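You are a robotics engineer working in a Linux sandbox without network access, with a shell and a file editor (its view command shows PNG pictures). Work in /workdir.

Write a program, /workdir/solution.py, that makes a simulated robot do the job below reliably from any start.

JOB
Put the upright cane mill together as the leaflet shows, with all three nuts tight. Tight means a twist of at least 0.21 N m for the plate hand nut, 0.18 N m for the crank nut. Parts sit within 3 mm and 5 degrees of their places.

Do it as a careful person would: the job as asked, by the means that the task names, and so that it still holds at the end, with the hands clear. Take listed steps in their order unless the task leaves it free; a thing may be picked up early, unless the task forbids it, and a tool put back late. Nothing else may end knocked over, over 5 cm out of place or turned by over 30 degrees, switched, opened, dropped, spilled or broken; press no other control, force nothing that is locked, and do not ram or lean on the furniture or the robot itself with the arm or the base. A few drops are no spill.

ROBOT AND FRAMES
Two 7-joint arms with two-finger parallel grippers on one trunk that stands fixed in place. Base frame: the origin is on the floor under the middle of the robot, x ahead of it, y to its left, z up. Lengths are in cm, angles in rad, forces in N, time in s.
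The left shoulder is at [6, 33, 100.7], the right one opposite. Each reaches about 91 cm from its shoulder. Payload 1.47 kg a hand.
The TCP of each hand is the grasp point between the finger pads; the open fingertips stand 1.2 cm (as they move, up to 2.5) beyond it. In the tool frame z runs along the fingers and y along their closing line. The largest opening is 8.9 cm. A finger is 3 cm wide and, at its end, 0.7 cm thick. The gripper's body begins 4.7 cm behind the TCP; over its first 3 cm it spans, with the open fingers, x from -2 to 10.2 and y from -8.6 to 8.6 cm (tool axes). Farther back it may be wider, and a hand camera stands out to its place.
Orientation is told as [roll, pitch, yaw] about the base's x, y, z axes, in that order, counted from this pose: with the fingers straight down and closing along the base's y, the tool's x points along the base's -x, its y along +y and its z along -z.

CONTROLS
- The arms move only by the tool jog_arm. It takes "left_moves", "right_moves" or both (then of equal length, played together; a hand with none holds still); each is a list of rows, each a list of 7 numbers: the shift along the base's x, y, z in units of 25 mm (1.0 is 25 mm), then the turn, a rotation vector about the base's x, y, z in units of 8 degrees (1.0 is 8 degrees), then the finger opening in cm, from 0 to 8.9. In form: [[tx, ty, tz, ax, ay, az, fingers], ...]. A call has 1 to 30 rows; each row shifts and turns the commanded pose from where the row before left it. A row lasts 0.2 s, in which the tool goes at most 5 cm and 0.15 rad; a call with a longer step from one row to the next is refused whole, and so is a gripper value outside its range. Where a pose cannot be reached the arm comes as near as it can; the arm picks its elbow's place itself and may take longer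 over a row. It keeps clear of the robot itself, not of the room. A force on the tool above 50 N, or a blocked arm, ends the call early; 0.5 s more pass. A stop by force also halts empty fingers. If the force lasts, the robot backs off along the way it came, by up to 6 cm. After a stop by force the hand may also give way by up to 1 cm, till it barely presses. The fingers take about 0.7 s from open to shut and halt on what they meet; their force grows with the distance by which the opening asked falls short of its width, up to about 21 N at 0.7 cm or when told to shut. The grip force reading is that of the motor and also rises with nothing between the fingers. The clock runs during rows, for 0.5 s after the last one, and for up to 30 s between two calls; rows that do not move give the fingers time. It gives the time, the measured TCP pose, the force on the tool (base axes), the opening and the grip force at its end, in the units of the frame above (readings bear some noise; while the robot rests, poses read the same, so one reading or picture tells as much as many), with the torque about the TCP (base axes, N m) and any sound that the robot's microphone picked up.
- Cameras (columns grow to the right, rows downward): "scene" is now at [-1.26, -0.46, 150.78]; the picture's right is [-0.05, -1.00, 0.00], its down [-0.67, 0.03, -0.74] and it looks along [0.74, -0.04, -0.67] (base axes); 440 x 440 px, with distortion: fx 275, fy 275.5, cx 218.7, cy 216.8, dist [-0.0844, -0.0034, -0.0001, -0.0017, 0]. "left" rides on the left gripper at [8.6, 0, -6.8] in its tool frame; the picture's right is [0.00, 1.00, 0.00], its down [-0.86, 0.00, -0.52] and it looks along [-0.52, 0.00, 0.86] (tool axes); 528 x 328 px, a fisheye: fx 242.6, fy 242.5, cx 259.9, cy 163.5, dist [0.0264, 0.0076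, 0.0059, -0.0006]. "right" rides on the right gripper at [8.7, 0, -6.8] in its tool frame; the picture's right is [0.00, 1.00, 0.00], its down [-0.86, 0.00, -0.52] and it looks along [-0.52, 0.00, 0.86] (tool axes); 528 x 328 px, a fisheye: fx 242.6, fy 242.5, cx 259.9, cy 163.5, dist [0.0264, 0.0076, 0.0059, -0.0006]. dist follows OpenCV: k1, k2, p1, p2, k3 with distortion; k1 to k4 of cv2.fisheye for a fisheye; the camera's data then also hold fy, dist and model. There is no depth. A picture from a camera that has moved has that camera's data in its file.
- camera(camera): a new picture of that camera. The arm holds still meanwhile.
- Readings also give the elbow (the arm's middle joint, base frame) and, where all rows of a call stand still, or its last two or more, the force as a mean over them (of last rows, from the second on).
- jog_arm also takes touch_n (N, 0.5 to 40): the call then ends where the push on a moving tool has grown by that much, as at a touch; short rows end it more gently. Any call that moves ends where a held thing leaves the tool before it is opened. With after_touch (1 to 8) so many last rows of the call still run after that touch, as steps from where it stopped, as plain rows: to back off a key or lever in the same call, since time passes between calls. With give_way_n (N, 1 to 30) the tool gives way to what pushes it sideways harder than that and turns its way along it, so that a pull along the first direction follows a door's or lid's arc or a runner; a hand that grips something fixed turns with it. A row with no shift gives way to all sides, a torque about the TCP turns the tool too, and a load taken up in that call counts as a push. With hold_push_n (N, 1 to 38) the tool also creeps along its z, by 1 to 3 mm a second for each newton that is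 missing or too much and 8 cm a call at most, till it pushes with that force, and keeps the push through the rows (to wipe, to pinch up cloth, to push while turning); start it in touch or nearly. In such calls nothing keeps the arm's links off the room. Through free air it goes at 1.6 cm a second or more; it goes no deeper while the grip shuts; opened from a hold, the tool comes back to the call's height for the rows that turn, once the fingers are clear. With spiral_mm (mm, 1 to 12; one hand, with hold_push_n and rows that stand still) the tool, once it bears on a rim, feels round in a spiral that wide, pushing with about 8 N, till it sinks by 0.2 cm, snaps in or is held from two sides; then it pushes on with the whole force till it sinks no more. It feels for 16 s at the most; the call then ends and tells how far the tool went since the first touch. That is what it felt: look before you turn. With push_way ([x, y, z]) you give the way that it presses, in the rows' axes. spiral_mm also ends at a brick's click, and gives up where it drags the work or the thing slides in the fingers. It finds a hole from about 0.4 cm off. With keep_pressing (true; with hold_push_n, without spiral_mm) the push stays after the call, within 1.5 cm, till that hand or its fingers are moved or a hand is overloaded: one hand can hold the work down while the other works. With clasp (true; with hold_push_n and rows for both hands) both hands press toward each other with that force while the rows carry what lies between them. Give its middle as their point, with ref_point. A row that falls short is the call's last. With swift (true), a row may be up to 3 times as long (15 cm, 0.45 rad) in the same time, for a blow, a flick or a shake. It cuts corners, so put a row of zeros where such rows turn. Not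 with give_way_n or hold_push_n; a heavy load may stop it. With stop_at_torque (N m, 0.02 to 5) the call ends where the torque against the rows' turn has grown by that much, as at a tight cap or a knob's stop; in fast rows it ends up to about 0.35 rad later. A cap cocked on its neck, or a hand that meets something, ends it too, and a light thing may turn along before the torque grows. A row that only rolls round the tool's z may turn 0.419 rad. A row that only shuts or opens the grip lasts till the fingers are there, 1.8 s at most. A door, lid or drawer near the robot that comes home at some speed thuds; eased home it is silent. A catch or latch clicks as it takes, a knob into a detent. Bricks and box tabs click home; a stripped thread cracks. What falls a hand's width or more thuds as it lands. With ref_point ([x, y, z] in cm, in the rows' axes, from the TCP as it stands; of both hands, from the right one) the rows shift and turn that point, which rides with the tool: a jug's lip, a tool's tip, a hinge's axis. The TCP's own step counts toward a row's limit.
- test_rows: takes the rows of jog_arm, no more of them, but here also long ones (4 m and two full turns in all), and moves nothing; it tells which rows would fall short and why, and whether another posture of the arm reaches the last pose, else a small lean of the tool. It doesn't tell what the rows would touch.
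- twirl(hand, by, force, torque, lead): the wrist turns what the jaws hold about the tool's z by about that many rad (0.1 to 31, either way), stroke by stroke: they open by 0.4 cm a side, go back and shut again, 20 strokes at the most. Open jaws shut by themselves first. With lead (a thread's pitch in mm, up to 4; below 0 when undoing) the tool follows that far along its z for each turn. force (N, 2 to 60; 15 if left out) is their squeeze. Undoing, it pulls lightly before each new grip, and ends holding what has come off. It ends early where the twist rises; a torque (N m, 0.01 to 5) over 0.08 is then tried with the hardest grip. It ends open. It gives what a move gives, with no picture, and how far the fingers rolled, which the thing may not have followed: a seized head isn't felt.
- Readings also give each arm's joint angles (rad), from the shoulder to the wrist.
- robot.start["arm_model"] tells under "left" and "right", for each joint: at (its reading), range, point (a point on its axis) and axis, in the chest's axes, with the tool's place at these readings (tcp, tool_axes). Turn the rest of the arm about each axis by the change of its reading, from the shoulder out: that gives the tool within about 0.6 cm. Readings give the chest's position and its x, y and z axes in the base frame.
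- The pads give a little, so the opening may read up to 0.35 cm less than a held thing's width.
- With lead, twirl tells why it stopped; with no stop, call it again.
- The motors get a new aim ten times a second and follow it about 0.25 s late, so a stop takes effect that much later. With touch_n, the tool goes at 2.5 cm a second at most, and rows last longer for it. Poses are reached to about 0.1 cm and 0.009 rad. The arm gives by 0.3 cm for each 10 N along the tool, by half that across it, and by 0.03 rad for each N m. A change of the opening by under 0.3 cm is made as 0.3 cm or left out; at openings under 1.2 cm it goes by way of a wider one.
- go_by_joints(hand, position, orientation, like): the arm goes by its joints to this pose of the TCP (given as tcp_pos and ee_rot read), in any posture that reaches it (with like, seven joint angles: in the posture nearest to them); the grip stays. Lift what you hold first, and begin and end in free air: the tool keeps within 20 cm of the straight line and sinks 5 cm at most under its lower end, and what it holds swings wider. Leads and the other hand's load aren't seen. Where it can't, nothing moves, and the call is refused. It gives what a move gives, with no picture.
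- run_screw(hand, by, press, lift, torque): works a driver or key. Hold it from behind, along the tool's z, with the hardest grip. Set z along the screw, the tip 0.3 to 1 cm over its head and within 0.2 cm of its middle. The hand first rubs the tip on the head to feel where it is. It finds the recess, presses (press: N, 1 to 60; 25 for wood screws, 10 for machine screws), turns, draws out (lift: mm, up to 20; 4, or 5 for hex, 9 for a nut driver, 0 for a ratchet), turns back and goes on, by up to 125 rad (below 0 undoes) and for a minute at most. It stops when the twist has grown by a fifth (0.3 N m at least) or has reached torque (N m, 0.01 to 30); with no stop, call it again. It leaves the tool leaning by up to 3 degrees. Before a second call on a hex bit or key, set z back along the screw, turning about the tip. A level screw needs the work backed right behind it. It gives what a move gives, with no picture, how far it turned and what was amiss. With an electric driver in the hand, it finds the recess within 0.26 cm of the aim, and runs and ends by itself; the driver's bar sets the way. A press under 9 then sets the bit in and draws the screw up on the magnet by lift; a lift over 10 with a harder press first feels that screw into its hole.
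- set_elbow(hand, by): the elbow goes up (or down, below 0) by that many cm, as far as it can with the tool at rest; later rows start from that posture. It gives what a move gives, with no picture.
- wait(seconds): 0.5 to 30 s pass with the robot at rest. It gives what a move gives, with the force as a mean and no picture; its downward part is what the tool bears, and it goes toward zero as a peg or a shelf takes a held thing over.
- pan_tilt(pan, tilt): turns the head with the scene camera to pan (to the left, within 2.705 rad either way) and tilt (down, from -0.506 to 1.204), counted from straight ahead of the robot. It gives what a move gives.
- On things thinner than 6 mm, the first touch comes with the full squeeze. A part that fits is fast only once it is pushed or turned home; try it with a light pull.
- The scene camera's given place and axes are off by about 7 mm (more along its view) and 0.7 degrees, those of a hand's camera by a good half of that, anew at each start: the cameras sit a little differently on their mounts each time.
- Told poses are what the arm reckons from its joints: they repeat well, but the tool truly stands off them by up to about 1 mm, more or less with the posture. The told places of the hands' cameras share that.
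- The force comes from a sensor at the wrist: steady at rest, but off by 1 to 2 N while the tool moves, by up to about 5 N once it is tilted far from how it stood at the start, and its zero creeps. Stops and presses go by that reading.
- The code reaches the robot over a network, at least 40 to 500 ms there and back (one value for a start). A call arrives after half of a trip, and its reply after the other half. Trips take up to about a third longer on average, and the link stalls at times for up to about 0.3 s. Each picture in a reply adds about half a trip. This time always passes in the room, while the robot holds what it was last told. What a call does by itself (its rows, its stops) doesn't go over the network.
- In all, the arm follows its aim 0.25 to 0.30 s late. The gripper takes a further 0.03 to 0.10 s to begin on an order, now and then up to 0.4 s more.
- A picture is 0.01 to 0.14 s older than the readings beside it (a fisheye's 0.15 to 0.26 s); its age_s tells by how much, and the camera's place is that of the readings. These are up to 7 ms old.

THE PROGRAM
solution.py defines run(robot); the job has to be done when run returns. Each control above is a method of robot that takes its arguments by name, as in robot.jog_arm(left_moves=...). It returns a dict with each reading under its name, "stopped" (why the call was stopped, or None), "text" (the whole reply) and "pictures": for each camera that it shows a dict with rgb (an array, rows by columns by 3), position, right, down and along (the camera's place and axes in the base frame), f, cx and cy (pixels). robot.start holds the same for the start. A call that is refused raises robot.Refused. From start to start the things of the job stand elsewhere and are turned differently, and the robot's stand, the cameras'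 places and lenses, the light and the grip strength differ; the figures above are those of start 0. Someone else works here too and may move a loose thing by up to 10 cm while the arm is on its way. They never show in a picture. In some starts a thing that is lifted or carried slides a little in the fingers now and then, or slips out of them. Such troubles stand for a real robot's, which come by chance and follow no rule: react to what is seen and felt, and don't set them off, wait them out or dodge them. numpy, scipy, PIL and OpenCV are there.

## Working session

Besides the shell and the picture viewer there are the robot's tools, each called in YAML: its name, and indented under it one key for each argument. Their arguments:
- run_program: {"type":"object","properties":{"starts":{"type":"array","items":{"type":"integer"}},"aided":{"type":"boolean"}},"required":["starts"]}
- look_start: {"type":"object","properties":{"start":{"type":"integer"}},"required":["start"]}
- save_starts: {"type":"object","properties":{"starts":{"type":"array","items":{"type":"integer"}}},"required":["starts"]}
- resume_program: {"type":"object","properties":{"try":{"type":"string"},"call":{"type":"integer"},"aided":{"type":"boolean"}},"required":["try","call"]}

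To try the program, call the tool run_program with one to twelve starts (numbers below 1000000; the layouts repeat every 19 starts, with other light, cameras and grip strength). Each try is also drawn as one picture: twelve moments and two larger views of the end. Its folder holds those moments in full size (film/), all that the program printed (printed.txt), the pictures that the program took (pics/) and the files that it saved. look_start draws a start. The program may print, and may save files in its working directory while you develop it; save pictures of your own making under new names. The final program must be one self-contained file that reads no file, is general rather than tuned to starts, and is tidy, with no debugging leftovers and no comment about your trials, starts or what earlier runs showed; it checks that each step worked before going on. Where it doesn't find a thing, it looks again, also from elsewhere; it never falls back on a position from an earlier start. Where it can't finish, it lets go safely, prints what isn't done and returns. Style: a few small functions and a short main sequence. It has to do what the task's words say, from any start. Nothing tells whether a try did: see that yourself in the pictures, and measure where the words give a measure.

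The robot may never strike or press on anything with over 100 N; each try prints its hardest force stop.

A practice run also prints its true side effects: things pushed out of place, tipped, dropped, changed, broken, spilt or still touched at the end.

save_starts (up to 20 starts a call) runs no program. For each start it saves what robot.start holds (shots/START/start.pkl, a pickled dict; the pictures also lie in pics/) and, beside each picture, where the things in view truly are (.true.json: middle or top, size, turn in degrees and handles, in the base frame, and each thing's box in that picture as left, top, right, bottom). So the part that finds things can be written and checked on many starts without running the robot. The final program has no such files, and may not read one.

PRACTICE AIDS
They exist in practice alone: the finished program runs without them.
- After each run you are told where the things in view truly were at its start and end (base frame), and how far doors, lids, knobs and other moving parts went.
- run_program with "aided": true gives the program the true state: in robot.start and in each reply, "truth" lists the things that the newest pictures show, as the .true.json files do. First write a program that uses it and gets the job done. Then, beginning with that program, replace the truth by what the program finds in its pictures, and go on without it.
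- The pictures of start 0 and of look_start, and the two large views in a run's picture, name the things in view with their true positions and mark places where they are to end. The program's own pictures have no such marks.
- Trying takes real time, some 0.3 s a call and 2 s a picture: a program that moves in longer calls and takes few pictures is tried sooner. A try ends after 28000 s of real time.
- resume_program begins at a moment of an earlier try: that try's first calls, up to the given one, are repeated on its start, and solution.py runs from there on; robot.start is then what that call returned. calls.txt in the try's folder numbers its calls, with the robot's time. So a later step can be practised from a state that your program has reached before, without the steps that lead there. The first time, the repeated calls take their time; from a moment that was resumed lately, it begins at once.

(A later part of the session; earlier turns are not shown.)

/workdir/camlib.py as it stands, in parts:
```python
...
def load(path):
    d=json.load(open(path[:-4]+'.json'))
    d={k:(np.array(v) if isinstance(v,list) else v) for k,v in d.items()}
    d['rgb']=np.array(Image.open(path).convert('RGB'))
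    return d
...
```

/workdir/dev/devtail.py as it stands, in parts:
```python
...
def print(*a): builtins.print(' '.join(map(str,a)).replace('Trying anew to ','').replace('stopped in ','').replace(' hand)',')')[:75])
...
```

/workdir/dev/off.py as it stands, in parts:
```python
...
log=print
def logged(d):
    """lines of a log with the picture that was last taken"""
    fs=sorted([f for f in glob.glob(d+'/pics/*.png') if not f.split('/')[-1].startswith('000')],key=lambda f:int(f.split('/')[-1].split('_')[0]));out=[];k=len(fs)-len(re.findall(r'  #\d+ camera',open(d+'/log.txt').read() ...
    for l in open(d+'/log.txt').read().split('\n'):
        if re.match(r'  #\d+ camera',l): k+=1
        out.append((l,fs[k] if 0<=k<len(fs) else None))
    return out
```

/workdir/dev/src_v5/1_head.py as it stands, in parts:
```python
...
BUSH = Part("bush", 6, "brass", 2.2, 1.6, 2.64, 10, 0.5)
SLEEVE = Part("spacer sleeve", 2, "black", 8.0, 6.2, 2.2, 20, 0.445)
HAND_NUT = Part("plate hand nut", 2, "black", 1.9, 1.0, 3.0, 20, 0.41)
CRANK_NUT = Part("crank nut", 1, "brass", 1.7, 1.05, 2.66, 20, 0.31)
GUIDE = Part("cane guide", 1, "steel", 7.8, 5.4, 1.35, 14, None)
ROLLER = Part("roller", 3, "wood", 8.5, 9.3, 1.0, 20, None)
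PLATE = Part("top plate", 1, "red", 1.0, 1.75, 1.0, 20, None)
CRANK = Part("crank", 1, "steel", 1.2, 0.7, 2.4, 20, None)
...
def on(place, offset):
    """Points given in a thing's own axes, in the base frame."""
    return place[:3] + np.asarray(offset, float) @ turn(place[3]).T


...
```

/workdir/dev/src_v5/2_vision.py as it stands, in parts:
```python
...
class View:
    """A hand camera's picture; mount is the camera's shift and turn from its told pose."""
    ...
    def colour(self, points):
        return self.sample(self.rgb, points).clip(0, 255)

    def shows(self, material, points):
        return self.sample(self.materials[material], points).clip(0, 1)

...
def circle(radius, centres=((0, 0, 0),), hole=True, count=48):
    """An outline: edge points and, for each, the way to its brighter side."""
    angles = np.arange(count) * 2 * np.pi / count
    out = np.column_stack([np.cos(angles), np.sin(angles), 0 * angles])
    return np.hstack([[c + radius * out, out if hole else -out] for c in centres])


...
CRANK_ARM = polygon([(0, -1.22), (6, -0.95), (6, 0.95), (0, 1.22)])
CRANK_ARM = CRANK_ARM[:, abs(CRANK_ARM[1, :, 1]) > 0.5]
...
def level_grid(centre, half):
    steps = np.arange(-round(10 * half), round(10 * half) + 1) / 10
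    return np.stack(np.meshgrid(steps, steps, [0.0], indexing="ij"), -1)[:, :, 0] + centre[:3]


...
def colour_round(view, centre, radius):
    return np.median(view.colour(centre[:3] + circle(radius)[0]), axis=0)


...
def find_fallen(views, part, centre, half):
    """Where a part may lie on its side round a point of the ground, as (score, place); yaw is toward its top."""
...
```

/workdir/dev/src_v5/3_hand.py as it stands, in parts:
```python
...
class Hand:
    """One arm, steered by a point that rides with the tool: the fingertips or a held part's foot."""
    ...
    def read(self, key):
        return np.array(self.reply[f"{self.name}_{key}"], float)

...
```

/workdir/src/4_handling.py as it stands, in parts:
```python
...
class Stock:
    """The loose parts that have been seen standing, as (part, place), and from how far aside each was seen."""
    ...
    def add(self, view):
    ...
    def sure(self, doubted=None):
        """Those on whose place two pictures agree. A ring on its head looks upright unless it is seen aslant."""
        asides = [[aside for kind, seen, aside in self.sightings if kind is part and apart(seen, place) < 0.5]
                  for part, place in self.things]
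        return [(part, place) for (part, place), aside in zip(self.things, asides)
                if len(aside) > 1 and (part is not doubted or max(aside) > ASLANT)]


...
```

```bash
cd /workdir && cat src/4_handling.py
```

```text
# ---------------------------------------------------------------- handling parts

def lookouts(hand):
    """Pictures of the table, beginning with this hand's side of the mill."""
    for x, y in (-15, 21), (-2, 28), (-17, 2), (-21, 33), (4, 14), (4, 41), (-9, 47), (1, 0), (-13, -11):
        yield hand.look_down(hand.mill([x, y * hand.side, 0]))


def over_mill(hand, point):
    x, y, _ = (point[:3] - hand.base[:3]) @ turn(hand.base[3])
    return -6.5 < x < 3.3 and abs(y) < 9.8


class Stock:
    """The loose parts that have been seen standing, as (part, place), and from how far aside each was seen."""

    def __init__(self, hand):
        self.hand, self.things, self.sightings = hand, [], []

    def add(self, view):
        below = self.hand.table(view.eye)
        found = find_crank(view, below, 26) + find_rings(view, below, 26)
        found += [(part, place) for part, z in ((ROLLER, 8.8), (GUIDE, 8.5))
                  for place in find_steel(view, part, below + z * UP, 24)]
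        plate = find_casting(view, below[2] + PLATE.height, False)
        if plate is not None and plate[2] < self.hand.base[2]:
            found.append((PLATE, np.append(view.at_height(plate, below[2] + PLATE.height), plate[3])))
        self.sightings += [(part, place, apart(place, below)) for part, place in found if not over_mill(self.hand, place)]
        self.things = []
        for part, place, _ in sorted(self.sightings, key=lambda sighting: sighting[2]):
            if all(kind is not part or apart(place, other) > 1.5 for kind, other in self.things):
                self.things.append((part, place))

    def sure(self, doubted=None):
        """Those on whose place two pictures agree. A ring on its head looks upright unless it is seen aslant."""
        asides = [[aside for kind, seen, aside in self.sightings if kind is part and apart(seen, place) < 0.5]
                  for part, place in self.things]
        return [(part, place) for (part, place), aside in zip(self.things, asides)
                if len(aside) > 1 and (part is not doubted or max(aside) > ASLANT)]


def survey(hand, wanted):
    """The places of the wanted parts, each with the points of what stands round it."""
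    stock = Stock(hand)
    for count, view in enumerate(lookouts(hand)):
        stock.add(view)
        if count > hand.mishaps // 2 and any(part is wanted for part, _ in stock.sure()):
            break
    log("survey", count, "".join(sorted(CODE[k] for k, p in stock.sure())), "".join(sorted(CODE[k] for k, p in stock.things)))
    for things in stock.sure(), stock.things:
        found = [(place, posts(hand, [thing for thing in stock.things if apart(thing[1], place) > 1.5]))
                 for part, place in things if part is wanted]
        if found:
            return found
    raise Trouble(f"no {wanted.name} is to be seen")


def worth(hand, tips, heading, tilt, points):
    """How good a grasp is: in reach, with room round it, the wrist little turned. After mishaps any with room will do."""
    if hand.beyond(tips + 4 * UP, heading, tilt) > 0:
        return -9
    room = clearance(tips, heading, tilt, hand.opening, points)
    return min(room, 0.7) + np.random.rand() / 5 if hand.mishaps > 1 else min(room, 1.5) - abs(heading) / 400


def grasp(hand, name, width, tips, foot, slack=0.4):
    """Close on a part with the fingertips at a point; from then on the hand is steered by the part's foot."""
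    hand.move(tips, step=0.5, touch_n=6)
    if abs(hand.grip(0) - width) > slack:
        raise Trouble(f"the {name} is not between the fingers")
    hand.steer_by(foot)
    hand.rider[1] = (foot - tips) @ hand.pose()[1][:, 1]
    hand.taken_from = hand.point(), hand.heading, hand.tilt
    log("grasp", name, foot, hand.heading, hand.rider)


def take(hand, part, place, offset=(0, 0, 0)):
    """Take an upright part whose upper face is at a place."""
    grasp(hand, part.name, part.width, on(place, offset) + (part.hold - part.height) * UP, place[:3] - part.height * UP)


def take_ring(hand, ring):
    """Take the one of these rings that is easiest to get at; gives the points of what stands round."""
    found = survey(hand, ring)
    hand.opening, down = ring.width + 1.2, (ring.hold - ring.height) * UP
    (place, points), heading = max(itertools.product(found, range(-90, 91, 10)),
                                   key=lambda way: worth(hand, way[0][0][:3] + down, way[1], ring.tilt, way[0][1]))
    hand.travel(place[:3] + 2 * UP, heading, ring.tilt, worth(hand, place[:3], heading, ring.tilt, points) < 0.5)
    seen = ring_near(hand.look(), ring, place)
    if not seen:
        raise Trouble(f"the {ring.name} is no longer where it was")
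    hand.go(seen.place[:3] + UP)
    take(hand, ring, seen.place)
    return points


def look_closer(hand, part, place, heading, height):
    """A part's exact place, seen from straight above."""
    hand.travel(on([*place[:3], heading], [-4.9, 0, height]), heading, part.tilt)
    view, nudges = hand.look(), itertools.product((0, -0.4, 0.4), (0, -0.4, 0.4), [0], [0])
    seen = max((fit(view, OUTLINES[part], place + nudge, 0.5) for nudge in nudges), key=lambda guess: guess.quality)
    log("closer", part.name, seen.place, round(seen.swell, 2), round(seen.quality, 2))
    if seen.quality < 0.45 or abs(seen.swell) > 0.1:
        raise Trouble(f"the {part.name} is no longer where it was")
    return seen.place


def glide(hand, goal, heading, points):
    """Carry the held part over a point, no higher than the things on the way call for."""
    way = np.linspace([*hand.point()[:2], hand.heading], [*goal[:2], heading], 25)
    hang, width = (FINGERTIP - hand.rider) @ attitude(0, hand.tilt).T, hand.read("width")
    for z in hand.table(goal)[2] + np.arange(3.5, 20):
        if all(clearance(on([x, y, z, yaw], hang), yaw, hand.tilt, width, points) > 0.8
               and (apart(points[points[:, 2] > z - 0.8], (x, y)) > 2.9).all() for x, y, yaw in way[1:]):
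            break
    hand.rise(z, step=0.8)
    hand.go([*goal[:2], hand.point(hand.aim)[2]], heading)


def carry(hand, mouth, heading, points):
    """Bring the held part low along the front of the mill, and from there over a point."""
    front = hand.mill([-13, 0, 0])[0]
    glide(hand, [front, hand.point()[1]], hand.heading, points)
    glide(hand, [front, mouth[1]], heading, points)
    hand.rise(mouth[2] + 2)
    hand.go([*mouth[:2], hand.point(hand.aim)[2]])


def check_hold(hand, part, yaw):
    """Allow for how far the held part has slid down in the fingers; gives the yaw that it is seen to have."""
    face, view = hand.point() + part.height * UP, hand.look()
    seen = fit(view, circle(part.bore) if part.bore else OUTLINES[part], [*face, yaw], 0.5)
    sight, shift = [view.eye - face, seen.place[:3] - face] @ turn(hand.heading)
    log("held", part.name, face, shift[:2], round(seen.place[3] - yaw, 1), round(seen.swell, 2), round(seen.quality, 2)); truth(hand.robot, part.name, face)
    if shift[0] > 0.18 and seen.quality > 0.35 and abs(seen.swell) < 0.1:
        hand.steer_by(hand.point() - min(1, shift[0] * sight[2] / sight[0]) * UP)
    return seen.place[3]


def feel_round(hand, push):
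    hand.jog(np.zeros((3, 6)), hold_push_n=push, spiral_mm=3, push_way=[0, 0, -1])


def push_home(hand, part, seat, depth):
    """Lower the held part's foot from depth above its seat, feeling round for the way where it hangs."""
    hand.go(seat + (depth + 1.2) * UP, step=1)
    goal = seat - 0.2 * UP
    for slack in 0.25, 0.4, 0.6, 0.6, 0.6:
        hand.lower(goal)
        log("touch", hand.point() - seat)
        if hand.read("width") < part.width - 0.45:
            raise Trouble(f"the {part.name} slipped out of the fingers")
        if hand.point()[2] < seat[2] + min(slack, 0.6 * depth):
            return
        feel_round(hand, 8)
        goal[:2] = hand.point()[:2].clip(seat[:2] - 0.2, seat[:2] + 0.2)
        hand.move([*goal[:2], hand.point()[2]], step=0.15)
    raise Trouble(f"the {part.name} does not go home")


def sits(hand, part, seat):
    """The place of the part's upper face, if it is seen with its foot at a point of the mill."""
    face = np.append(seat + part.height * UP, hand.base[3])
    for offset in [-7, 0, 0], [5, 4 * hand.side, 0], [0, 0, 0]:
        view = hand.look_down(seat + offset)
        if part in (*RINGS, PLATE):
            centres, rim, inner = (on(face, SOCKETS), 0.95, 1.45) if part is PLATE else ([face[:3]], part.width / 2, 0.85)
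            good = (np.mean([rim_seen(view, rim, centre, 0.22, part is PLATE) for centre in centres]) > 0.45
                    and view.shows(part.material, circle(inner, centres)[0]).mean() > 0.6)
            log("sits", part.name, np.mean([rim_seen(view, rim, centre, 0.22, part is PLATE) for centre in centres]).round(2), face, view.shows(part.material, circle(inner, centres)[0]).mean().round(2))
        elif part is CRANK:
            seen = crank_at(view, face, CRANK_ARM, 0.55); log("sits", part.name, int(seen is not None), seen)
            good = seen is not None
            face[3] = seen[3] if good else 0
        else:
            seen = fit(view, OUTLINES[part], face); log("sits", part.name, round(seen.quality, 2), seen.place - face, round(seen.swell, 2))
            good = seen.quality > 0.5 and apart(seen.place, face) < 0.35 and abs(seen.swell) < 0.12
        truth(hand.robot, part.name, face)
        if good:
            return face
    return None


def put_back(hand):
    """Return what the hand holds to where it was taken from, and get clear."""
    if hand.taken_from and hand.read("width") > 0.5:
        foot, heading, tilt = hand.taken_from
        hand.move(hand.point() + 3 * UP, step=0.5)
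        hand.travel(foot + 3.5 * UP, heading, tilt)
        if hand.lower(foot - 0.3 * UP) and hand.point()[2] > foot[2] + 1:
            feel_round(hand, 8)
    hand.release()
    hand.get_clear()


# ---------------------------------------------------------------- picking up what has fallen

def strays(hand, view, hints, known):
    """Those (score, place) that are in reach, and not in line with a known thing."""
    points = [(point, 2.6 if kind is ROLLER else 1.6) for kind, place in known + hand.fitted if kind is not PLATE
              for point in on(place, np.linspace(0 * UP, KNOB if kind is CRANK else -kind.height * UP, 6))]
    return [(score, place) for score, place in hints
            if -ACROSS < (place[1] - hand.base[1]) * hand.side < 55 and hand.beyond(place, 0, 31) < 0
            and all(apart(view.at_height(place, point[2]), point) > radius for point, radius in points)]


def fallen_near(hand, part, point, known):
    """The places, one for each way it can be taken, of the part that lies or stands on its head near a point."""
    views, stock = [hand.look_down(point[:3] + [-abs(y) / 4, y, 0]) for y in (15 * hand.side, -10 * hand.side, 0)], Stock(hand)
    for view in views:
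        stock.add(view)
    grounds = [np.array([*point[:2], hand.base[2] + z]) for z in LEDGES]
    ground = max(grounds, key=lambda ground: max([score for score, place in find_fallen(views, part, ground, 10)
                                                  if apart(place, point) < 4], default=0) - ground[2] / 200)
    log("near", point, ground[2], [(round(float(s), 2), p.round(1).tolist()) for s, p in strays(hand, view, find_fallen([view], part, ground, 10), known + stock.sure(part))[:2]]); truth(hand.robot, part.name, point)
    for _, place in strays(hand, view, find_fallen([view], part, ground, 10), known + stock.sure(part)):
        if apart(place, point) < 4:
            return ring_ways(view, part, place) if part in RINGS else [place]
    return []


def ring_ways(view, ring, place):
    """A sleeve has no top. Where a short ring's bore shows, it stands on its head or leans toward that side."""
    if ring is SLEEVE:
        return [place, place + [0, 0, 0, 180]]
    bores = [spot for spot in spots(view, place, 2.5, 0.4, 0.7) if apart(spot, place) < 1]
    if not bores:
        return [place]
    grid = level_grid(place, 2)
    middle = np.average(grid, (0, 1), 1e-9 + view.shows(ring.material, grid) * (apart(grid, place) < 1.9))
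    log("bore", bores[0] - middle)
    yaws = range(0, 360, 20) if apart(bores[0], middle) < 0.22 else [bearing(bores[0] - middle)]
    return [np.append(middle, yaw) for yaw in yaws]


def seek_fallen(hand, part, stock):
    """Unless all parts of this kind are accounted for, search all round for the fallen one."""
    views, tried = [], []
    for view in lookouts(hand):
        views.append(view)
        stock.add(view)
        if sum(kind is part for kind, _ in stock.sure(part) + hand.fitted) >= part.number and hand.mishaps < 4:
            log("all there", len(views))
            return []
    deck = hand.base[2] + PLATE_TOP * any(kind is PLATE for kind, _ in hand.fitted)
    hints = [(score, place) for view in views for z in (hand.table(view.eye)[2], deck) for score, place
             in strays(hand, view, find_fallen([view], part, np.append(view.eye[:2], z), 20), stock.sure(part))]
    log("hints", [(round(float(s), 2), p.round().tolist()) for s, p in sorted(hints, key=lambda h: -h[0])[:4]])
    for _, hint in sorted(hints, key=lambda hint: -hint[0]):
        if len(tried) < 4 and all(apart(hint, other) > 3 for other in tried):
            tried.append(hint)
            places = fallen_near(hand, part, hint, stock.sure(part))
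            if places:
                return places
    return []


def shift_fallen(hand, part, places, spot, points):
    """Take a fallen part from above, across its axis or, if it is short, along it, and lay it down at a place."""
    low, high, radius, _ = LYING[part].sections[0]
    hand.opening, skews = 2 * radius + 1.3, {0: 0, -20: 0.8, 20: 0.8, 90: 0.6 if high - low < 2 else 9}
    ways = [(on(place, [along, 0, max(0.6 - radius, -0.9)]), wrap(place[3] + skew + back), tilt,
             cost + abs(along) / 10 + abs(tilt) / 100, place) for place, along, (skew, cost), back, tilt
            in itertools.product(places, (0, low / 2, high / 2), skews.items(), (0, 180), (20, 0, -20))]
    tips, heading, tilt, _, place = max((way for way in ways if abs(way[1] + 20 * hand.side) < 115),
                                        key=lambda way: worth(hand, *way[:3], points) - way[3])
    log("shift", tips, heading, tilt, worth(hand, tips, heading, tilt, points))
    hand.travel(tips + (radius + 2.5) * UP, heading, tilt, wary=True)
    grasp(hand, part.name, 2 * radius, tips, place[:3] - radius * UP, slack=1.1)
    askew = 180 if len(places) > 1 else 90 * round((place[3] - heading) / 90)
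    glide(hand, spot, wrap(spot[3] - askew + 45 * hand.side) - 45 * hand.side, points)
    hand.lower(spot[:3] - 1.5 * UP)
    hand.release(1.6)


def stand_up(hand, part, place, home, points):
    """Take a fallen part with the fingers aslant and swing it upright, onto the table or into its hole in the rack."""
    slope, sections = LYING[part]
    radius, foot = sections[0][2], min(section[0] for section in sections)
    tips = on(place, [-0.7, 0, max(1.1 - radius, -0.7)])
    hand.opening = 2 * radius + 1.6
    hand.travel(tips + 4.5 * UP, wrap(place[3]), -40)
    grasp(hand, part.name, 2 * radius, tips, on(place, [foot, 0, foot * sin(slope)]))
    hand.rise(hand.table(place)[2] + 5, step=0.8)
    hand.go(hand.table(place) + 5 * UP, hand.base[3], 50 - slope, swing=5)
    if home and part in (GUIDE, ROLLER):
        carry(hand, home[0] + 2 * UP, hand.heading, points)
        push_home(hand, part, home[0], 2)
    else:
        hand.lower(hand.table(place) - 0.5 * UP)
    hand.release(2.4)


def recover(hand, part, home):
    """If such a part has fallen over, lay it before the mill, its top toward the robot, and stand it up."""
    stock = Stock(hand)
    places = seek_fallen(hand, part, stock)
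    if not places:
        return
    points = posts(hand, [thing for thing in stock.things if apart(thing[1], places[0]) > 1.5])
    free = [hand.table(hand.mill([-15, y * hand.side, 0])) for y in (0, -4, 4, -8, 8, 12, 16, 20, 24, 28)]
    room = 11 if part is CRANK else 5.5
    spot = np.append(max(free, key=lambda spot: min(room, apart(points, spot).min())), LAID_AT * hand.side)
    for _ in range(8):
        ready = [place for place in places if apart(place, spot) < 2 and abs(wrap(place[3] - spot[3])) < 17]
        if ready:
            stand_up(hand, part, ready[0], home, points)
        else:
            shift_fallen(hand, part, places, spot, points)
        places = fallen_near(hand, part, spot, [])
        if not places:
            return
```

```bash
cd /workdir && cat src/5_steps.py; cat build.sh; cat dev/devtail.py; cat dev/exp_all.py dev/exp_all2.py
```

```text
# ---------------------------------------------------------------- the steps

def fit_ring(hand, ring, seat, mouth, heading):
    """Slip a ring into the socket, or over the end, at the height mouth. A sleeve is let go above the gears."""
    foot = seat + 2.3 * UP * (ring is SLEEVE)
    depth = hand.base[2] + mouth - foot[2]
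    carry(hand, foot + depth * UP, heading, take_ring(hand, ring))
    check_hold(hand, ring, 0)
    push_home(hand, ring, foot, depth)


def fit_guide(hand, guide, seat):
    place, points = survey(hand, guide)[0]
    place = look_closer(hand, guide, place, 0, 5)
    last = -90 if round(place[3] / 90) % 4 in (1, 2) else 0
    hand.opening = 3
    hand.go(place[:3] + 5 * UP, wrap(place[3] + last))
    take(hand, guide, place)
    carry(hand, seat + 1.6 * UP, hand.base[3] + last, points)
    check_hold(hand, guide, hand.base[3])
    push_home(hand, guide, seat, 1.6)


def take_roller(hand, driving):
    """Take a roller; the driving one is told by feeling for its long shaft. Gives a tooth's yaw and the posts."""
    for gear, points in sorted(survey(hand, ROLLER), key=lambda found: -found[0][1]):
        hand.opening = WIDE
        gear = look_closer(hand, ROLLER, gear, 0, 8.5)
        teeth = tooth_yaw(hand.look(), gear)
        hand.opening = 3
        hand.go(gear[:3] + 8.5 * UP)
        hand.go(gear[:3] + 3.8 * UP, step=1)
        has_shaft = hand.grip(0) > 0.4
        hand.grip(3)
        if has_shaft == driving:
            take(hand, ROLLER, gear)
            return teeth, points
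    raise Trouble("the roller that comes next is not to be seen")


def fit_roller(hand, roller, seat):
    """A side roller is turned so that its teeth meet the gaps of the driving roller's gear."""
    driving, wanted = apart(seat, hand.base) < 1, hand.base[3] + 90
    if not driving:
        gear = look_closer(hand, roller, np.array([*hand.base[:2], seat[2] + roller.height, 0]), 0, 9)
        wanted = 2 * bearing(seat - gear[:3]) - tooth_yaw(hand.look(), gear) + TOOTH / 2
    teeth, points = take_roller(hand, driving)
    carry(hand, seat + (7.2 if driving else 2) * UP, wrap(wanted - teeth + 5, TOOTH) - 5, points)
    check_hold(hand, roller, 0)
    push_home(hand, roller, seat, 2)


def fit_plate(hand, plate, seat):
    place, points = survey(hand, plate)[0]
    place = look_closer(hand, plate, place, place[3] - 90, 7)
    hand.opening = 3
    hand.go(on(place, RIB + 4 * UP), place[3] - 90)
    take(hand, plate, place, RIB)
    carry(hand, hand.mill(SHAFT_TOP * UP), hand.base[3] - 90, points)
    askew = check_hold(hand, plate, hand.base[3]) - hand.base[3]
    hand.go(hand.point(hand.aim), hand.heading - askew)
    push_home(hand, plate, seat, hand.base[2] + SHAFT_TOP - seat[2])


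def twist(hand, axis):
    """The torque on the tool about an upright axis, in N m."""
    return hand.read("ft_torque")[2] + np.cross(hand.read("tcp_pos") - axis, hand.read("contact_force"))[2] / 100


def take_new_grip(hand, nut, seat):
    hand.grip(nut.width + 1.1)
    hand.rider = FINGERTIP - nut.hold * UP @ attitude(0, nut.tilt)
    hand.go(seat, STROKE[0], step=1)
    idle = twist(hand, seat)
    if hand.grip(0) < nut.width - 0.45:
        raise Trouble(f"the {nut.name} is not on its thread")
    return idle


def wrench(hand, nut, seat):
    """Turn on slowly while the fingers ride over the nut's corners; gives the twist that it bore."""
    idle, felt = take_new_grip(hand, nut, seat), []
    for heading in STROKE[0] - np.arange(5, 100, 5):
        hand.move(seat, heading, swing=1.5)
        felt.append(twist(hand, seat))
    hand.release()
    felt = felt - np.linspace(idle, twist(hand, seat), len(felt))
    log("wrench", felt)
    return np.sort(felt)[-3]


def tighten(hand, nut, seat):
    """Run a nut down its thread, stroke by stroke, till it has twice borne more than the twist asked for."""
    hand.opening = nut.width + 1.1
    hand.travel(seat + 4 * UP, 50, nut.tilt)
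    for stroke in range(32):
        take_new_grip(hand, nut, seat)
        stiff = hand.move(seat - 0.1 * UP, STROKE[1], stop_at_torque=0.2)
        if stiff: log("stroke", stroke)
        if (stiff or stroke > 18) and all(wrench(hand, nut, seat) > 1.15 * TIGHT[nut] for _ in range(2)):
            return
    raise Trouble(f"the {nut.name} does not get tight")


def fetch_crank(hand, place, points):
    """Bring the crank by its knob to a free place, with its arm pointing away."""
    knob = on(place, KNOB - 2.2 * UP)
    hand.opening = 4
    hand.travel(knob + 4 * UP, max(range(-40, 41, 10), key=lambda heading: worth(hand, knob, heading, 30, points)), 30)
    grasp(hand, CRANK.name, CRANK.width, knob, hand.table(knob))
    free = [hand.table(hand.mill([-5, y, 0])) for y in (-21, -29, -37)]
    spot = max(free, key=lambda spot: min(8, *(apart(points, spot - [x, 0, 0]).min() for x in (0, 4, 8))))
    hand.rise(spot[2] + 4.2, step=0.8)
    hand.go(spot + 4.2 * UP)
    hand.go(spot + 4.2 * UP, np.clip(hand.heading - wrap(place[3]), -90, 110))
    hand.lower(spot - 0.3 * UP)
    hand.release()


def fit_crank(hand, crank, seat):
    for _ in range(3):
        place, points = survey(hand, crank)[0]
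        hand.opening = WIDE
        place = look_closer(hand, crank, place, 0, 7)
        hand.opening, place[3] = 3.8, wrap(place[3])
        if abs(place[3]) < 60 and worth(hand, on(place, [2.8, 0, -0.5]), place[3], crank.tilt, points) > 0.5:
            break
        fetch_crank(hand, place, points)
    else:
        raise Trouble("the crank cannot be got at")
    hand.go(on(place, [2.8, 0, 7]), place[3])
    take(hand, crank, place, [2.8, 0, 0])
    glide(hand, hand.mill([-12, -14, 0]), hand.base[3], points)
    hand.rise(seat[2] + 4.5)
    hand.go(seat + 4.5 * UP)
    check_hold(hand, crank, hand.heading)
    hand.go(seat + 3.6 * UP, step=1)
    for heading in -10, 10, -25, 25, -45, 45, 0:
        hand.lower([*hand.point()[:2], seat[2] - 0.2])
        log("crank", hand.point() - seat)
        if hand.point()[2] < seat[2] + 0.35:
            return
        if hand.point()[2] > seat[2] + 1.8:
            feel_round(hand, 4)
        else:
            hand.move(hand.point(), heading, swing=3, hold_push_n=3, push_way=[0, 0, -1])
    raise Trouble("the crank does not go onto its square")


def turn_crank(hand, crank, seat, yaw, slack):
    """Turn the mounted crank by its arm till it is seen to have a yaw in the mill's axes."""
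    for _ in range(4):
        place = sits(hand, crank, seat)
        if place is None:
            raise Trouble("the crank is not seen on its shaft")
        if abs(wrap(place[3] - hand.base[3] - yaw)) < slack:
            return
        hand.opening, tips = 3.8, on(place, [3.7, 0, crank.hold - crank.height])
        hand.travel(tips + 3 * UP, place[3], crank.tilt)
        grasp(hand, crank.name, crank.width - 0.1, tips, seat)
        hand.move(seat, hand.base[3] + yaw, swing=4)
        hand.release()
    raise Trouble("the crank does not turn")


def tighten_crank_nut(hand, nut, seat, helper):
    """The helper forks its fingers loosely round the crank's knob, so that the rollers cannot turn along."""
    knob = helper.mill(turn(KNOB_HELD_AT) @ KNOB, CRANK_TOP - 1.6)
    hand.park()
    helper.opening = 5
    helper.travel(helper.mill([-18, 30, ABOVE]), 0, 31)
    helper.go(knob + [-8, 14, 6], -80, 85)
    try:
        helper.go(knob + [0, 8, 0], -85)
        helper.go(knob + [0, -1.2, 0], step=1)
        if helper.grip(0) < 1.8:
            raise Trouble("the crank's knob is not between the fingers")
        helper.grip(2.7)
        tighten(hand, nut, seat)
    finally:
        helper.grip(5)
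        helper.go(helper.point() + [0, 10, 1])
        helper.go(knob + [-8, 14, 6], 0, 31)
        helper.park()


def leaflet(left, right):
    """The steps in their order."""
    top, crank = PLATE_TOP * UP, (CRANK_TOP - CRANK.height) * UP
    return [*[Step(right, "fit", BUSH, socket - 1.2 * UP, partial(fit_ring, mouth=0, heading=0)) for socket in SOCKETS],
            Step(left, "fit", GUIDE, GUIDE_SOCKET - 1.6 * UP, fit_guide),
            *[Step(left, "fit", ROLLER, socket - UP, fit_roller) for socket in SOCKETS],
            *[Step(right, "fit", SLEEVE, stud, partial(fit_ring, mouth=STUD_TOP, heading=20)) for stud in STUDS],
            Step(left, "fit", PLATE, top - UP, fit_plate),
            Step(right, "fit", BUSH, top - 1.2 * UP, partial(fit_ring, mouth=SHAFT_TOP, heading=0)),
            *[Step(right, "fit", BUSH, socket + top - 1.2 * UP, partial(fit_ring, mouth=JOURNAL_TOP, heading=80))
              for socket in SOCKETS[1:]],
            *[step for stud in STUDS for step in [
                Step(right, "fit", HAND_NUT, stud + top + 0.7 * UP, partial(fit_ring, mouth=STUD_TOP, heading=60)),
                Step(right, "tighten", HAND_NUT, stud + top, tighten)]],
            Step(right, "fit", CRANK, crank, fit_crank),
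            Step(right, "turn aside", CRANK, crank, partial(turn_crank, yaw=KNOB_HELD_AT, slack=7)),
            Step(right, "fit", CRANK_NUT, (CRANK_TOP + 0.58) * UP, partial(fit_ring, mouth=SHAFT_TOP, heading=85)),
            Step(right, "tighten", CRANK_NUT, CRANK_TOP * UP, partial(tighten_crank_nut, helper=left)),
            Step(right, "turn back", CRANK, crank, partial(turn_crank, yaw=0, slack=3))]


def attempt(hand, verb, part, seat, do):
    """Do a step and see that the part sits. After a mishap, get clear, pick up what fell and begin anew."""
    seat, home = hand.mill(seat), None
    for mishaps in range(12):
        try:
            log("STEP", part.name, mishaps, hand.robot.n)
            face, hand.mishaps = None, mishaps
            if mishaps:
                put_back(hand)
            if mishaps and verb == "fit":
                face = sits(hand, part, seat)
                if face is None and part in LYING:
                    recover(hand, part, home)
            if face is None:
                do(hand, part, seat)
                hand.release()
                face = sits(hand, part, seat)
            if face is None:
                raise Trouble(f"the {part.name} is not seen in its seat")
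            hand.fitted[:] = [thing for thing in hand.fitted
                              if thing[0] is not part or np.linalg.norm((thing[1] - face)[:3]) > 1] + [(part, face)]
            return
        except (Trouble, hand.robot.Refused) as trouble:
            print(f"Trying anew to {verb} the {part.name}: {trouble}")
            log("TROUBLE", trouble, hand.robot.n)
            home = home or hand.taken_from
    raise Trouble(f"cannot {verb} the {part.name}")


def run(robot):
    fitted = []
    left, right = Hand(robot, "left", fitted), Hand(robot, "right", fitted)
    steps = leaflet(left, right)
    try:
        get_ready(left, right)
        while steps:
            attempt(*steps[0])
            done = steps.pop(0)
            if not steps or steps[0].hand is not done.hand:
                done.hand.park()
        print("The mill is put together and its three nuts are tight.")
    except (Trouble, robot.Refused) as trouble:
        print(f"Stopped: {trouble}. Not done:", ", ".join(f"{step.verb} the {step.part.name}" for step in steps))
        for hand in left, right:
            with suppress(Trouble, robot.Refused):
                if hand.base is not None:
                    put_back(hand)
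                    hand.park()
#!/bin/sh
cd /workdir; cat src/*.py dev/devtail.py dev/resume.py ${1:-dev/exp.py} > solution.py; python3 -m py_compile solution.py

# ---- dev only
np.set_printoptions(precision=2, suppress=True, linewidth=200)
def log(*a):
    with open('log.txt','a') as f: builtins.print(*a,file=f)
CODE={BUSH:'b',SLEEVE:'s',HAND_NUT:'n',CRANK_NUT:'k',GUIDE:'g',ROLLER:'r',PLATE:'p',CRANK:'c'}
class Spy:
    def __init__(s,robot): s.r=robot;s.start=robot.start;s.Refused=robot.Refused;s.n=0;s.truth=None
    def __getattr__(s,name):
        fn=getattr(s.r,name)
        def call(**k):
            r=fn(**k);s.n+=1
            if 'truth' in r: s.truth=r['truth']
            h=k.get('hand') or k.get('camera') or ('left' if 'left_moves' in k else 'right')
            if name=='camera': log(f'  #{s.n} camera {h}');return r
            if name=='test_rows': log(r['text']);return r
            o={a:b for a,b in k.items() if not a.endswith('_moves') and a not in('hand','like','position','orientation','push_way')}
            extra=[l for l in r['text'].split('\n') if not l.startswith(('t:','left_','right_','chest','head','left joints','right joints','truth'))]
            f=lambda v:' '.join(map(str,v))
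            log(f"  #{s.n} {name[:3]} {h[0]} t{r['t']} [{f(r[h+'_tcp_pos'])}] [{f(r[h+'_ee_rot'])}] F[{f(r[h+'_contact_force'])}] T[{f(r[h+'_ft_torque'])}] w{r[h+'_width']} g{r[h+'_grip_force']}",o or '',*extra,*(['q',r[h+'_joint angles']] if name[0]=='g' or abs(r[h+'_joint angles'][0])>1.3 else []))
            return r
        return call
def truth(robot,name,near=None):
    t=robot.truth;t=t['things'] if isinstance(t,dict) else (t or [])
    for x in t:
        if name in x['name'] and (near is None or apart(x['centre'],near)<(4.5 if name=='crank' else 3)): log('TRUTH',x['name'],x['centre'],x['yaw'],x['tilt'],x['foot_top_z'])
def alltruth(robot,test):
    t=robot.truth;t=t['things'] if isinstance(t,dict) else (t or [])
    for x in t:
        if test(x): log('TRUTH',x['name'],x['centre'],x['yaw'],x['tilt'],x['foot_top_z'])
def restore(robot):
    hs=[];fitted=[]
    for n,c in zip(('right','left'),RESUME['cal']):
        h=Hand(robot,n,fitted);c=np.array(c);h.base,h.mount=c[:4],c[4:]
        h.heading=wrap(bearing(h.aim[1][:,1])+90);h.tilt=np.degrees(np.arcsin(h.aim[1][2,0]));h.opening=0 if h.read('grip_force')>10 else min(8.9,float(h.read('width')));hs.append(h)
    steps=leaflet(hs[1],hs[0])
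    for h,verb,part,seat,do in steps[:RESUME['done']]: fitted.append((part,np.append(h.mill(seat,part.height),h.base[3])))
    return hs[1],hs[0],steps[RESUME['done']:]
import traceback,builtins
assemble=run
def print(*a): builtins.print(' '.join(map(str,a)).replace('Trying anew to ','').replace('stopped in ','').replace(' hand)',')')[:75])
def run(robot):
    try: main(Spy(robot)); print('DONE')
    except Trouble as t: print('GAVE UP',t)
    except Exception as e: print('CRASH',repr(e)[:100]); log(traceback.format_exc())
main=assemble

_fit_crank=fit_crank
def fit_crank(hand,crank,seat):
    if hand.mishaps==0 and int(round(hand.robot.start['right_tcp_pos'][2]*100))%4==0:
        print('DEV TOPPLE')
        place, points = survey(hand, CRANK)[0]
        fetch_crank(hand,look_closer(hand, CRANK, place, 0, 7),points)
        place, points = survey(hand, CRANK)[0]
        place = look_closer(hand, CRANK, place, 0, 7)
        knob = on(place, KNOB - 2.2 * UP);hand.opening=4
        hand.travel(knob+4*UP,80,5)
        grasp(hand,'crank',2.4,knob,hand.table(knob))
        t=hand.table(knob)
        hand.go(t+4*UP,step=1);hand.go(t+4*UP,80,65,swing=4);hand.lower(t+1.8*UP)
        hand.release(3);hand.grip(WIDE)
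        raise Trouble('dev topple')
    _fit_crank(hand,crank,seat)
main=assemble
```

```bash
cd /workdir && ls runs/033_start59 runs/033_start59/pics | head -20; mkdir -p dev/keep; du -sh runs/033_*; df -h /workdir | tail -1; cat dev/off.py; cat dev/t11.py; cat tr.sh; cat dev/pic.py
```

```text
runs/033_start59:
calls.txt
film
film.png
log.txt
pics
printed.txt
solution.py

runs/033_start59/pics:
000_left.json
000_left.png
000_right.json
000_right.png
000_scene.json
000_scene.png
005_right.json
005_right.png
009_right.json
009_right.png
52M	runs/033_start29
76M	runs/033_start37
73M	runs/033_start40
34M	runs/033_start41
37M	runs/033_start44
83M	runs/033_start50
31M	runs/033_start54
73M	runs/033_start55
75M	runs/033_start56
44M	runs/033_start57
55M	runs/033_start58
100M	runs/033_start59
/dev/vda        252G  2.2G   79G   3% /
import sys,glob,json,re
sys.path.insert(0,'/workdir/dev')
exec(''.join(open(f).read() for f in sorted(glob.glob('/workdir/src/*.py'))))
from vis0 import load,save
np.set_printoptions(precision=2,suppress=True,linewidth=200)
log=print
def logged(d):
    """lines of a log with the picture that was last taken"""
    fs=sorted([f for f in glob.glob(d+'/pics/*.png') if not f.split('/')[-1].startswith('000')],key=lambda f:int(f.split('/')[-1].split('_')[0]));out=[];k=len(fs)-len(re.findall(r'  #\d+ camera',open(d+'/log.txt').read()))-1
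    for l in open(d+'/log.txt').read().split('\n'):
        if re.match(r'  #\d+ camera',l): k+=1
        out.append((l,fs[k] if 0<=k<len(fs) else None))
    return out
exec(open('/workdir/dev/off.py').read())
import time
class R: start=json.load(open('runs/021_start24/pics/000_left.json')) and {f'{h}_{k}':[0,0,0] for h in('left','right') for k in('tcp_pos','ee_rot')}
CODE={BUSH:'b',SLEEVE:'s',HAND_NUT:'n',CRANK_NUT:'k',GUIDE:'g',ROLLER:'r',PLATE:'p',CRANK:'c'}
def mk(name,calrun):
    cal=[eval(l[l.rindex('['):]) for l in open(calrun+'/log.txt') if l.startswith('cal ')][name=='left']
    h=Hand(R,name,[]);h.base,h.mount=np.array(cal[:4]),np.array(cal[4:]);return h
def before(run,pat,n,k=0):
    L=logged(run);i=[i for i,(l,f) in enumerate(L) if re.search(pat,l)][k]
    return list(dict.fromkeys(f for l,f in L[:i+1]))[-n:]
if __name__=='__main__':
    h=mk('left','runs/021_start24');th=[];vs=[View(load(f),h.mount) for f in before('runs/024_start24',r'hints \[\]',9)]
    t=time.time()
    for v in vs: add_things(th,h,v,15)
    print(time.time()-t,[(CODE[k],p.round().tolist()) for k,p in th])
    print([(round(s,2),p.round()) for v in vs for s,p in fallen_in(h,v,ROLLER,th)],time.time()-t)
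#!/bin/sh
# tr.sh run pattern before [max]: log lines before a trouble
grep -m ${4:-1} -B $3 -E "$2" $1/log.txt | sed -e 's/; the commanded.*//' -e 's/the force on the tool changed by as much as was asked/TOUCH/' -e 's/stopped in row \([0-9]*\) ([a-z]* hand):/@\1/' -e 's/ jog / /' -e 's/ g[0-9.]* / /' -e 's/ T\[[^]]*\]//' | cut -c1-${5:-220}
# pic.py run pattern : pictures at log lines
import sys
exec(open('/workdir/dev/off.py').read())
for l,f in logged(sys.argv[1]):
    if re.search(sys.argv[2],l): print(f) if len(sys.argv)>3 else print(f,l[:150])
```

```bash
cd /workdir && for s in 55 59 37 29; do cp -r runs/033_start$s dev/keep/; done; sync; grep -nE "^(STEP|TROUBLE|near|hints|shift|bore|all there|TRUTH|survey)" runs/033_start59/log.txt | cut -c1-200 | head -70
```

```text
55:STEP bush 0 52
62:survey 1 bbbbcknns bbbbbbcknnss
73:TROUBLE stopped in row 11 (right hand): the held thing left the tool; the commanded pose is now the measured one 67
74:STEP bush 1 67
116:hints [(0.79, [55.0, 2.0, 75.0, 240.0]), (0.77, [57.0, 2.0, 79.0, 90.0])]
126:near [ 55.08   1.83  75.22 240.  ] 73.93532259611635 []
127:TRUTH brass bush [55.0, 2.3, 75.1] 129.0 180 [74.0, 76.2]
134:survey 1 bbbcknns bbbbbcknnss
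149:TRUTH brass bush [70.7, -3.0, 80.5] -91.0 1 [79.4, 81.7]
159:TRUTH brass bush [70.7, -3.0, 77.3] -91.0 0 [76.2, 78.4]
160:STEP bush 0 139
167:survey 1 bbcknns bbbbcknnss
182:TRUTH brass bush [67.5, -6.9, 80.5] -48.0 0 [79.4, 81.6]
196:TRUTH brass bush [67.4, -6.8, 77.3] -46.0 0 [76.2, 78.4]
197:STEP bush 0 167
204:survey 1 bcknns bbbcknnss
219:TRUTH brass bush [67.4, 0.8, 80.5] -117.0 0 [79.3, 81.6]
233:TRUTH brass bush [67.4, 0.8, 77.3] -109.0 0 [76.2, 78.4]
236:STEP cane guide 0 197
243:survey 1 gprrr gprrr
259:TRUTH cane guide [66.8, -3.0, 83.3] -90.0 0 [79.4, 87.2]
269:TRUTH cane guide [66.8, -3.0, 79.7] -90.0 0 [75.8, 83.6]
270:STEP roller 0 222
277:survey 1 prrr prrr
298:TRUTH driving roller [70.6, -2.9, 93.0] -91.0 1 [85.5, 100.5]
308:TRUTH driving roller [70.7, -2.9, 83.8] -91.0 0 [76.4, 91.2]
309:STEP roller 0 252
322:survey 1 prr prr
343:TRUTH side roller [67.3, -6.8, 85.9] -106.0 1 [80.3, 91.5]
353:TRUTH side roller [67.4, -6.8, 82.0] -106.0 0 [76.4, 87.5]
354:STEP roller 0 287
367:survey 1 pr pr
387:TRUTH side roller [67.5, 0.9, 85.9] -98.0 0 [80.4, 91.5]
397:TRUTH side roller [67.5, 0.8, 82.0] -98.0 0 [76.4, 87.5]
400:STEP spacer sleeve 0 323
407:survey 1 cknns bbcknnss
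422:TRUTH spacer sleeve [70.0, 4.7, 94.0] -101.0 1 [89.9, 98.0]
434:TRUTH spacer sleeve [70.0, 4.8, 81.4] -91.0 0 [77.4, 85.4]
435:STEP spacer sleeve 0 350
448:survey 3 bbcknns bbcknns
463:TRUTH spacer sleeve [70.0, -10.9, 93.9] -47.0 0 [89.9, 97.9]
475:TRUTH spacer sleeve [70.0, -10.8, 81.4] -50.0 0 [77.4, 85.4]
478:STEP top plate 0 385
485:survey 1 p p
501:TRUTH mill top plate [69.0, -3.1, 94.7] -90.0 0 [93.2, 96.3]
517:TRUTH mill top plate [68.9, -3.0, 86.9] -90.0 0 [85.4, 88.4]
520:STEP bush 0 417
530:survey 2 bbcknn bbcknn
546:TRUTH brass bush [70.6, -3.0, 94.3] -109.0 1 [93.2, 95.4]
547:TRUTH brass bush [70.7, -3.0, 77.3] -90.0 0 [76.2, 78.4]
562:TRUTH brass bush [70.6, -3.0, 86.3] -110.0 0 [85.2, 87.4]
563:TRUTH brass bush [70.7, -3.0, 77.3] -90.0 0 [76.2, 78.4]
564:STEP bush 0 450
574:survey 2 bcknn bcknn
590:TRUTH brass bush [67.5, -6.8, 90.5] 18.0 1 [89.4, 91.7]
591:TRUTH brass bush [67.4, -6.9, 77.3] -47.0 0 [76.2, 78.4]
605:TRUTH brass bush [67.4, -6.8, 86.3] 8.0 0 [85.2, 87.4]
606:TRUTH brass bush [67.4, -6.8, 77.3] -47.0 0 [76.2, 78.4]
607:STEP bush 0 482
635:survey 8 cknn cknnsss
636:TROUBLE no bush is to be seen 509
637:STEP bush 1 509
643:TRUTH brass bush [67.4, 0.8, 77.3] -112.0 0 [76.2, 78.4]
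648:TRUTH brass bush [67.4, 0.8, 77.3] -112.0 0 [76.2, 78.4]
653:TRUTH brass bush [67.4, 0.8, 77.3] -112.0 0 [76.2, 78.4]
681:hints [(0.79, [55.0, 3.0, 75.0, 72.0]), (0.78, [55.0, 2.0, 75.0, 240.0])]
691:near [55.46  2.62 75.22 72.  ] 73.93532259611635 []
692:TRUTH brass bush [55.0, 2.3, 75.1] 129.0 180 [74.0, 76.2]
720:survey 8 cknn cknnsss
721:TROUBLE no bush is to be seen 582
```

```bash
cd /workdir && cat > dev/t30.py <<'EOF'
exec(open('/workdir/dev/off.py').read())
import time
class R: start={f'{h}_{k}':[0,0,0] for h in('left','right') for k in('tcp_pos','ee_rot')}
CODE={BUSH:'b',SLEEVE:'s',HAND_NUT:'n',CRANK_NUT:'k',GUIDE:'g',ROLLER:'r',PLATE:'p',CRANK:'c'}
truth=lambda *a:None
def mk(name,calrun):
    cal=[eval(l[l.rindex('['):]) for l in open(calrun+'/log.txt') if l.startswith('cal ')][name=='left']
    h=Hand(R,name,[]);h.base,h.mount=np.array(cal[:4]),np.array(cal[4:]);return h
def before(run,pat,n,k=0):
    L=logged(run);i=[i for i,(l,f) in enumerate(L) if re.search(pat,l)][k]
    return list(dict.fromkeys(f for l,f in L[:i+1]))[-n:]
EOF
cat > dev/t31.py <<'EOF'
exec(open('/workdir/dev/t30.py').read())
run='dev/keep/033_start59'
h=mk('right',run)
fs=before(run,r'^near',3,1);print(fs)
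vs=[View(load(f),h.mount) for f in fs]
st=Stock(h)
for v in vs: st.add(v)
print([(CODE[k],p.round(1),round(a,1)) for k,p,a in st.sightings])
print('sure',[(CODE[k],p.round(1)) for k,p in st.sure(BUSH)])
g=np.array([55.46,2.62,73.935])
for v in vs: print(v.eye,find_fallen([v],BUSH,g,10))
ims=[]
for v in vs:
    grid=level_grid(np.array([55,2.3,75.2]),4)
    a=v.colour(grid);b=np.dstack([v.shows('brass',grid)*255]*3)
    ims.append(np.vstack([a,b]))
cv2.imwrite('m.png',cv2.resize(np.hstack(ims).astype(np.uint8)[...,::-1],None,fx=4,fy=4,interpolation=cv2.INTER_NEAREST))
print(vs[2].colour(np.array([55,2.3,76.2])+circle(0.7,count=8)[0]).round(),vs[2].colour(np.array([55,2.3,75])+circle(1.15,count=8)[0]).round(), vs[2].colour(np.array([55,2.3,75])+circle(2.15,count=4)[0]).round())
EOF
python3 dev/t31.py
```

```text
['dev/keep/033_start59/pics/602_right.png', 'dev/keep/033_start59/pics/605_right.png', 'dev/keep/033_start59/pics/608_right.png']
[('n', array([ 67.2, -20.9,  75.8,  -0. ]), np.float64(18.2)), ('n', array([ 71.3, -30.6,  75.8,   0. ]), np.float64(27.2)), ('n', array([ 67.2, -21.1,  75.8,  -0. ]), np.float64(27.0)), ('b', array([55. ,  2.3, 76.1,  0. ]), np.float64(0.8))]
sure [('n', array([ 67.2, -20.9,  75.8,  -0. ]))]
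[ 51.35 -11.99 109.36] [(np.float64(0.6521853804588318), array([ 54.76,   1.82,  75.22, 156.  ]))]
[ 52.57  13.15 109.39] []
[ 55.12   3.03 109.41] []
[[231. 216. 169.]
 [229. 218. 166.]
 [240. 230. 175.]
 [214. 205. 150.]
 [212. 200. 150.]
 [198. 180. 121.]
 [224. 212. 143.]
 [205. 192. 137.]] [[221. 231. 204.]
 [222. 232. 196.]
 [226. 236. 196.]
 [232. 238. 196.]
 [231. 233. 191.]
 [239. 238. 206.]
 [235. 236. 202.]
 [237. 242. 211.]] [[124. 181. 156.]
 [110. 168. 144.]
 [103. 161. 138.]
 [108. 160. 136.]]
```

View /workdir/m.png

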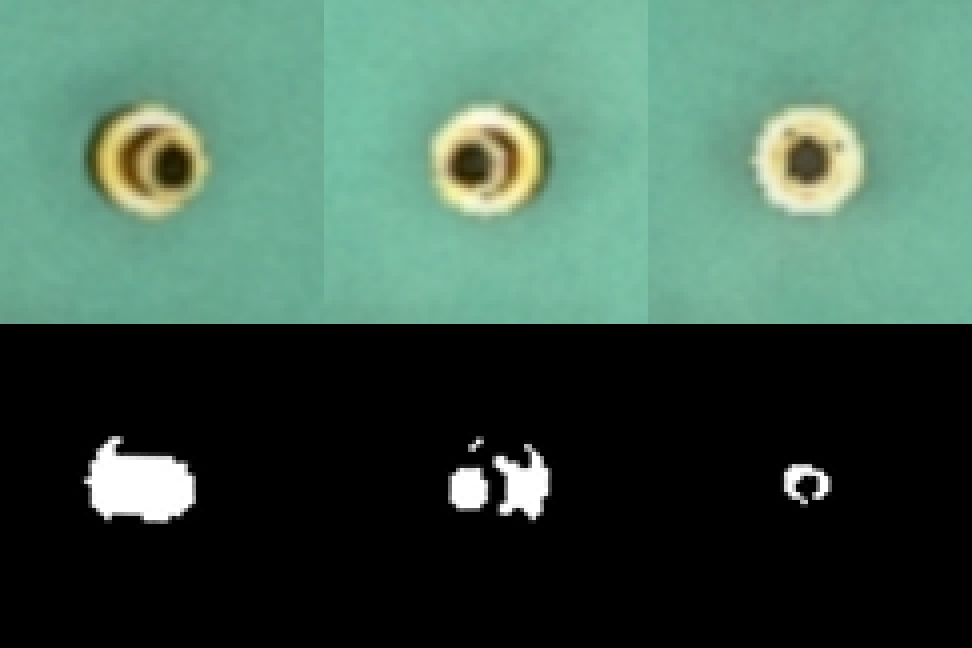

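```bash
cd /workdir && cat > dev/t32.py <<'EOF'
exec(open('/workdir/dev/t30.py').read())
for run in sorted(glob.glob('runs/033_*')):
    hs={n:mk(n,run) for n in('left','right')}
    L=logged(run);out=[];seen=set()
    for l,f in L:
        m=re.match(r'sits (bush|crank nut) ([\d.]+) \[([^\]]*)\] ([\d.]+)',l)
        if m and float(m[2])>0.45 and float(m[4])<0.9 and len(out)<2:
            v=View(load(f),hs['right'].mount);face=np.array(m[3].split(),float)
            rgb=cv2.GaussianBlur(v.rgb,(0,0),.6);r,g,b=np.moveaxis(rgb,-1,0);t=(g>1.25*r+2)&(b>1.1*r)
            out.append(('brass',m[4],colour_round(v,face,.85).round().tolist(),np.median(rgb[t],0).round().tolist()))
    for l,f in L:
        m=re.match(r'(sits crank 1|closer crank) \[([^\]]*)\]',l)
        if m and m[1] not in seen:
            seen.add(m[1]);v=View(load(f),hs['right'].mount);p=np.array(m[2].split(),float)
            out.append(('steel',np.median(v.colour(on(p,CRANK_ARM[0]*.7)),0).round().tolist()))
    print(run[-2:],out)
EOF
python3 dev/t32.py
```

```text
29 [('brass', '0.86', [170.0, 126.0, 47.0], [70.0, 119.0, 115.0]), ('steel', [236.0, 238.0, 242.0]), ('steel', [229.0, 224.0, 224.0])]
37 [('brass', '0.79', [160.0, 118.0, 45.0], [76.0, 131.0, 125.0])]
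40 [('brass', '0.88', [241.0, 179.0, 68.0], [102.0, 166.0, 152.0])]
41 [('brass', '0.83', [160.0, 122.0, 51.0], [76.0, 135.0, 130.0]), ('steel', [255.0, 255.0, 255.0]), ('steel', [249.0, 249.0, 248.0])]
44 [('brass', '0.88', [163.0, 116.0, 41.0], [72.0, 116.0, 107.0]), ('steel', [228.0, 221.0, 220.0]), ('steel', [212.0, 194.0, 188.0])]
50 [('brass', '0.78', [157.0, 120.0, 42.0], [65.0, 115.0, 110.0])]
54 [('brass', '0.79', [237.0, 180.0, 76.0], [105.0, 173.0, 163.0]), ('steel', [247.0, 248.0, 247.0]), ('steel', [255.0, 255.0, 255.0])]
55 [('brass', '0.82', [219.0, 158.0, 56.0], [91.0, 148.0, 135.0])]
56 [('brass', '0.88', [253.0, 203.0, 82.0], [113.0, 179.0, 165.0])]
57 [('brass', '0.8', [217.0, 170.0, 68.0], [99.0, 171.0, 165.0]), ('steel', [254.0, 255.0, 255.0]), ('steel', [243.0, 243.0, 241.0])]
58 [('brass', '0.82', [145.0, 111.0, 43.0], [64.0, 114.0, 108.0]), ('steel', [237.0, 243.0, 240.0]), ('steel', [202.0, 199.0, 195.0])]
59 [('brass', '0.82', [242.0, 234.0, 135.0], [108.0, 171.0, 146.0]), ('brass', '0.83', [244.0, 230.0, 130.0], [108.0, 172.0, 147.0])]
```

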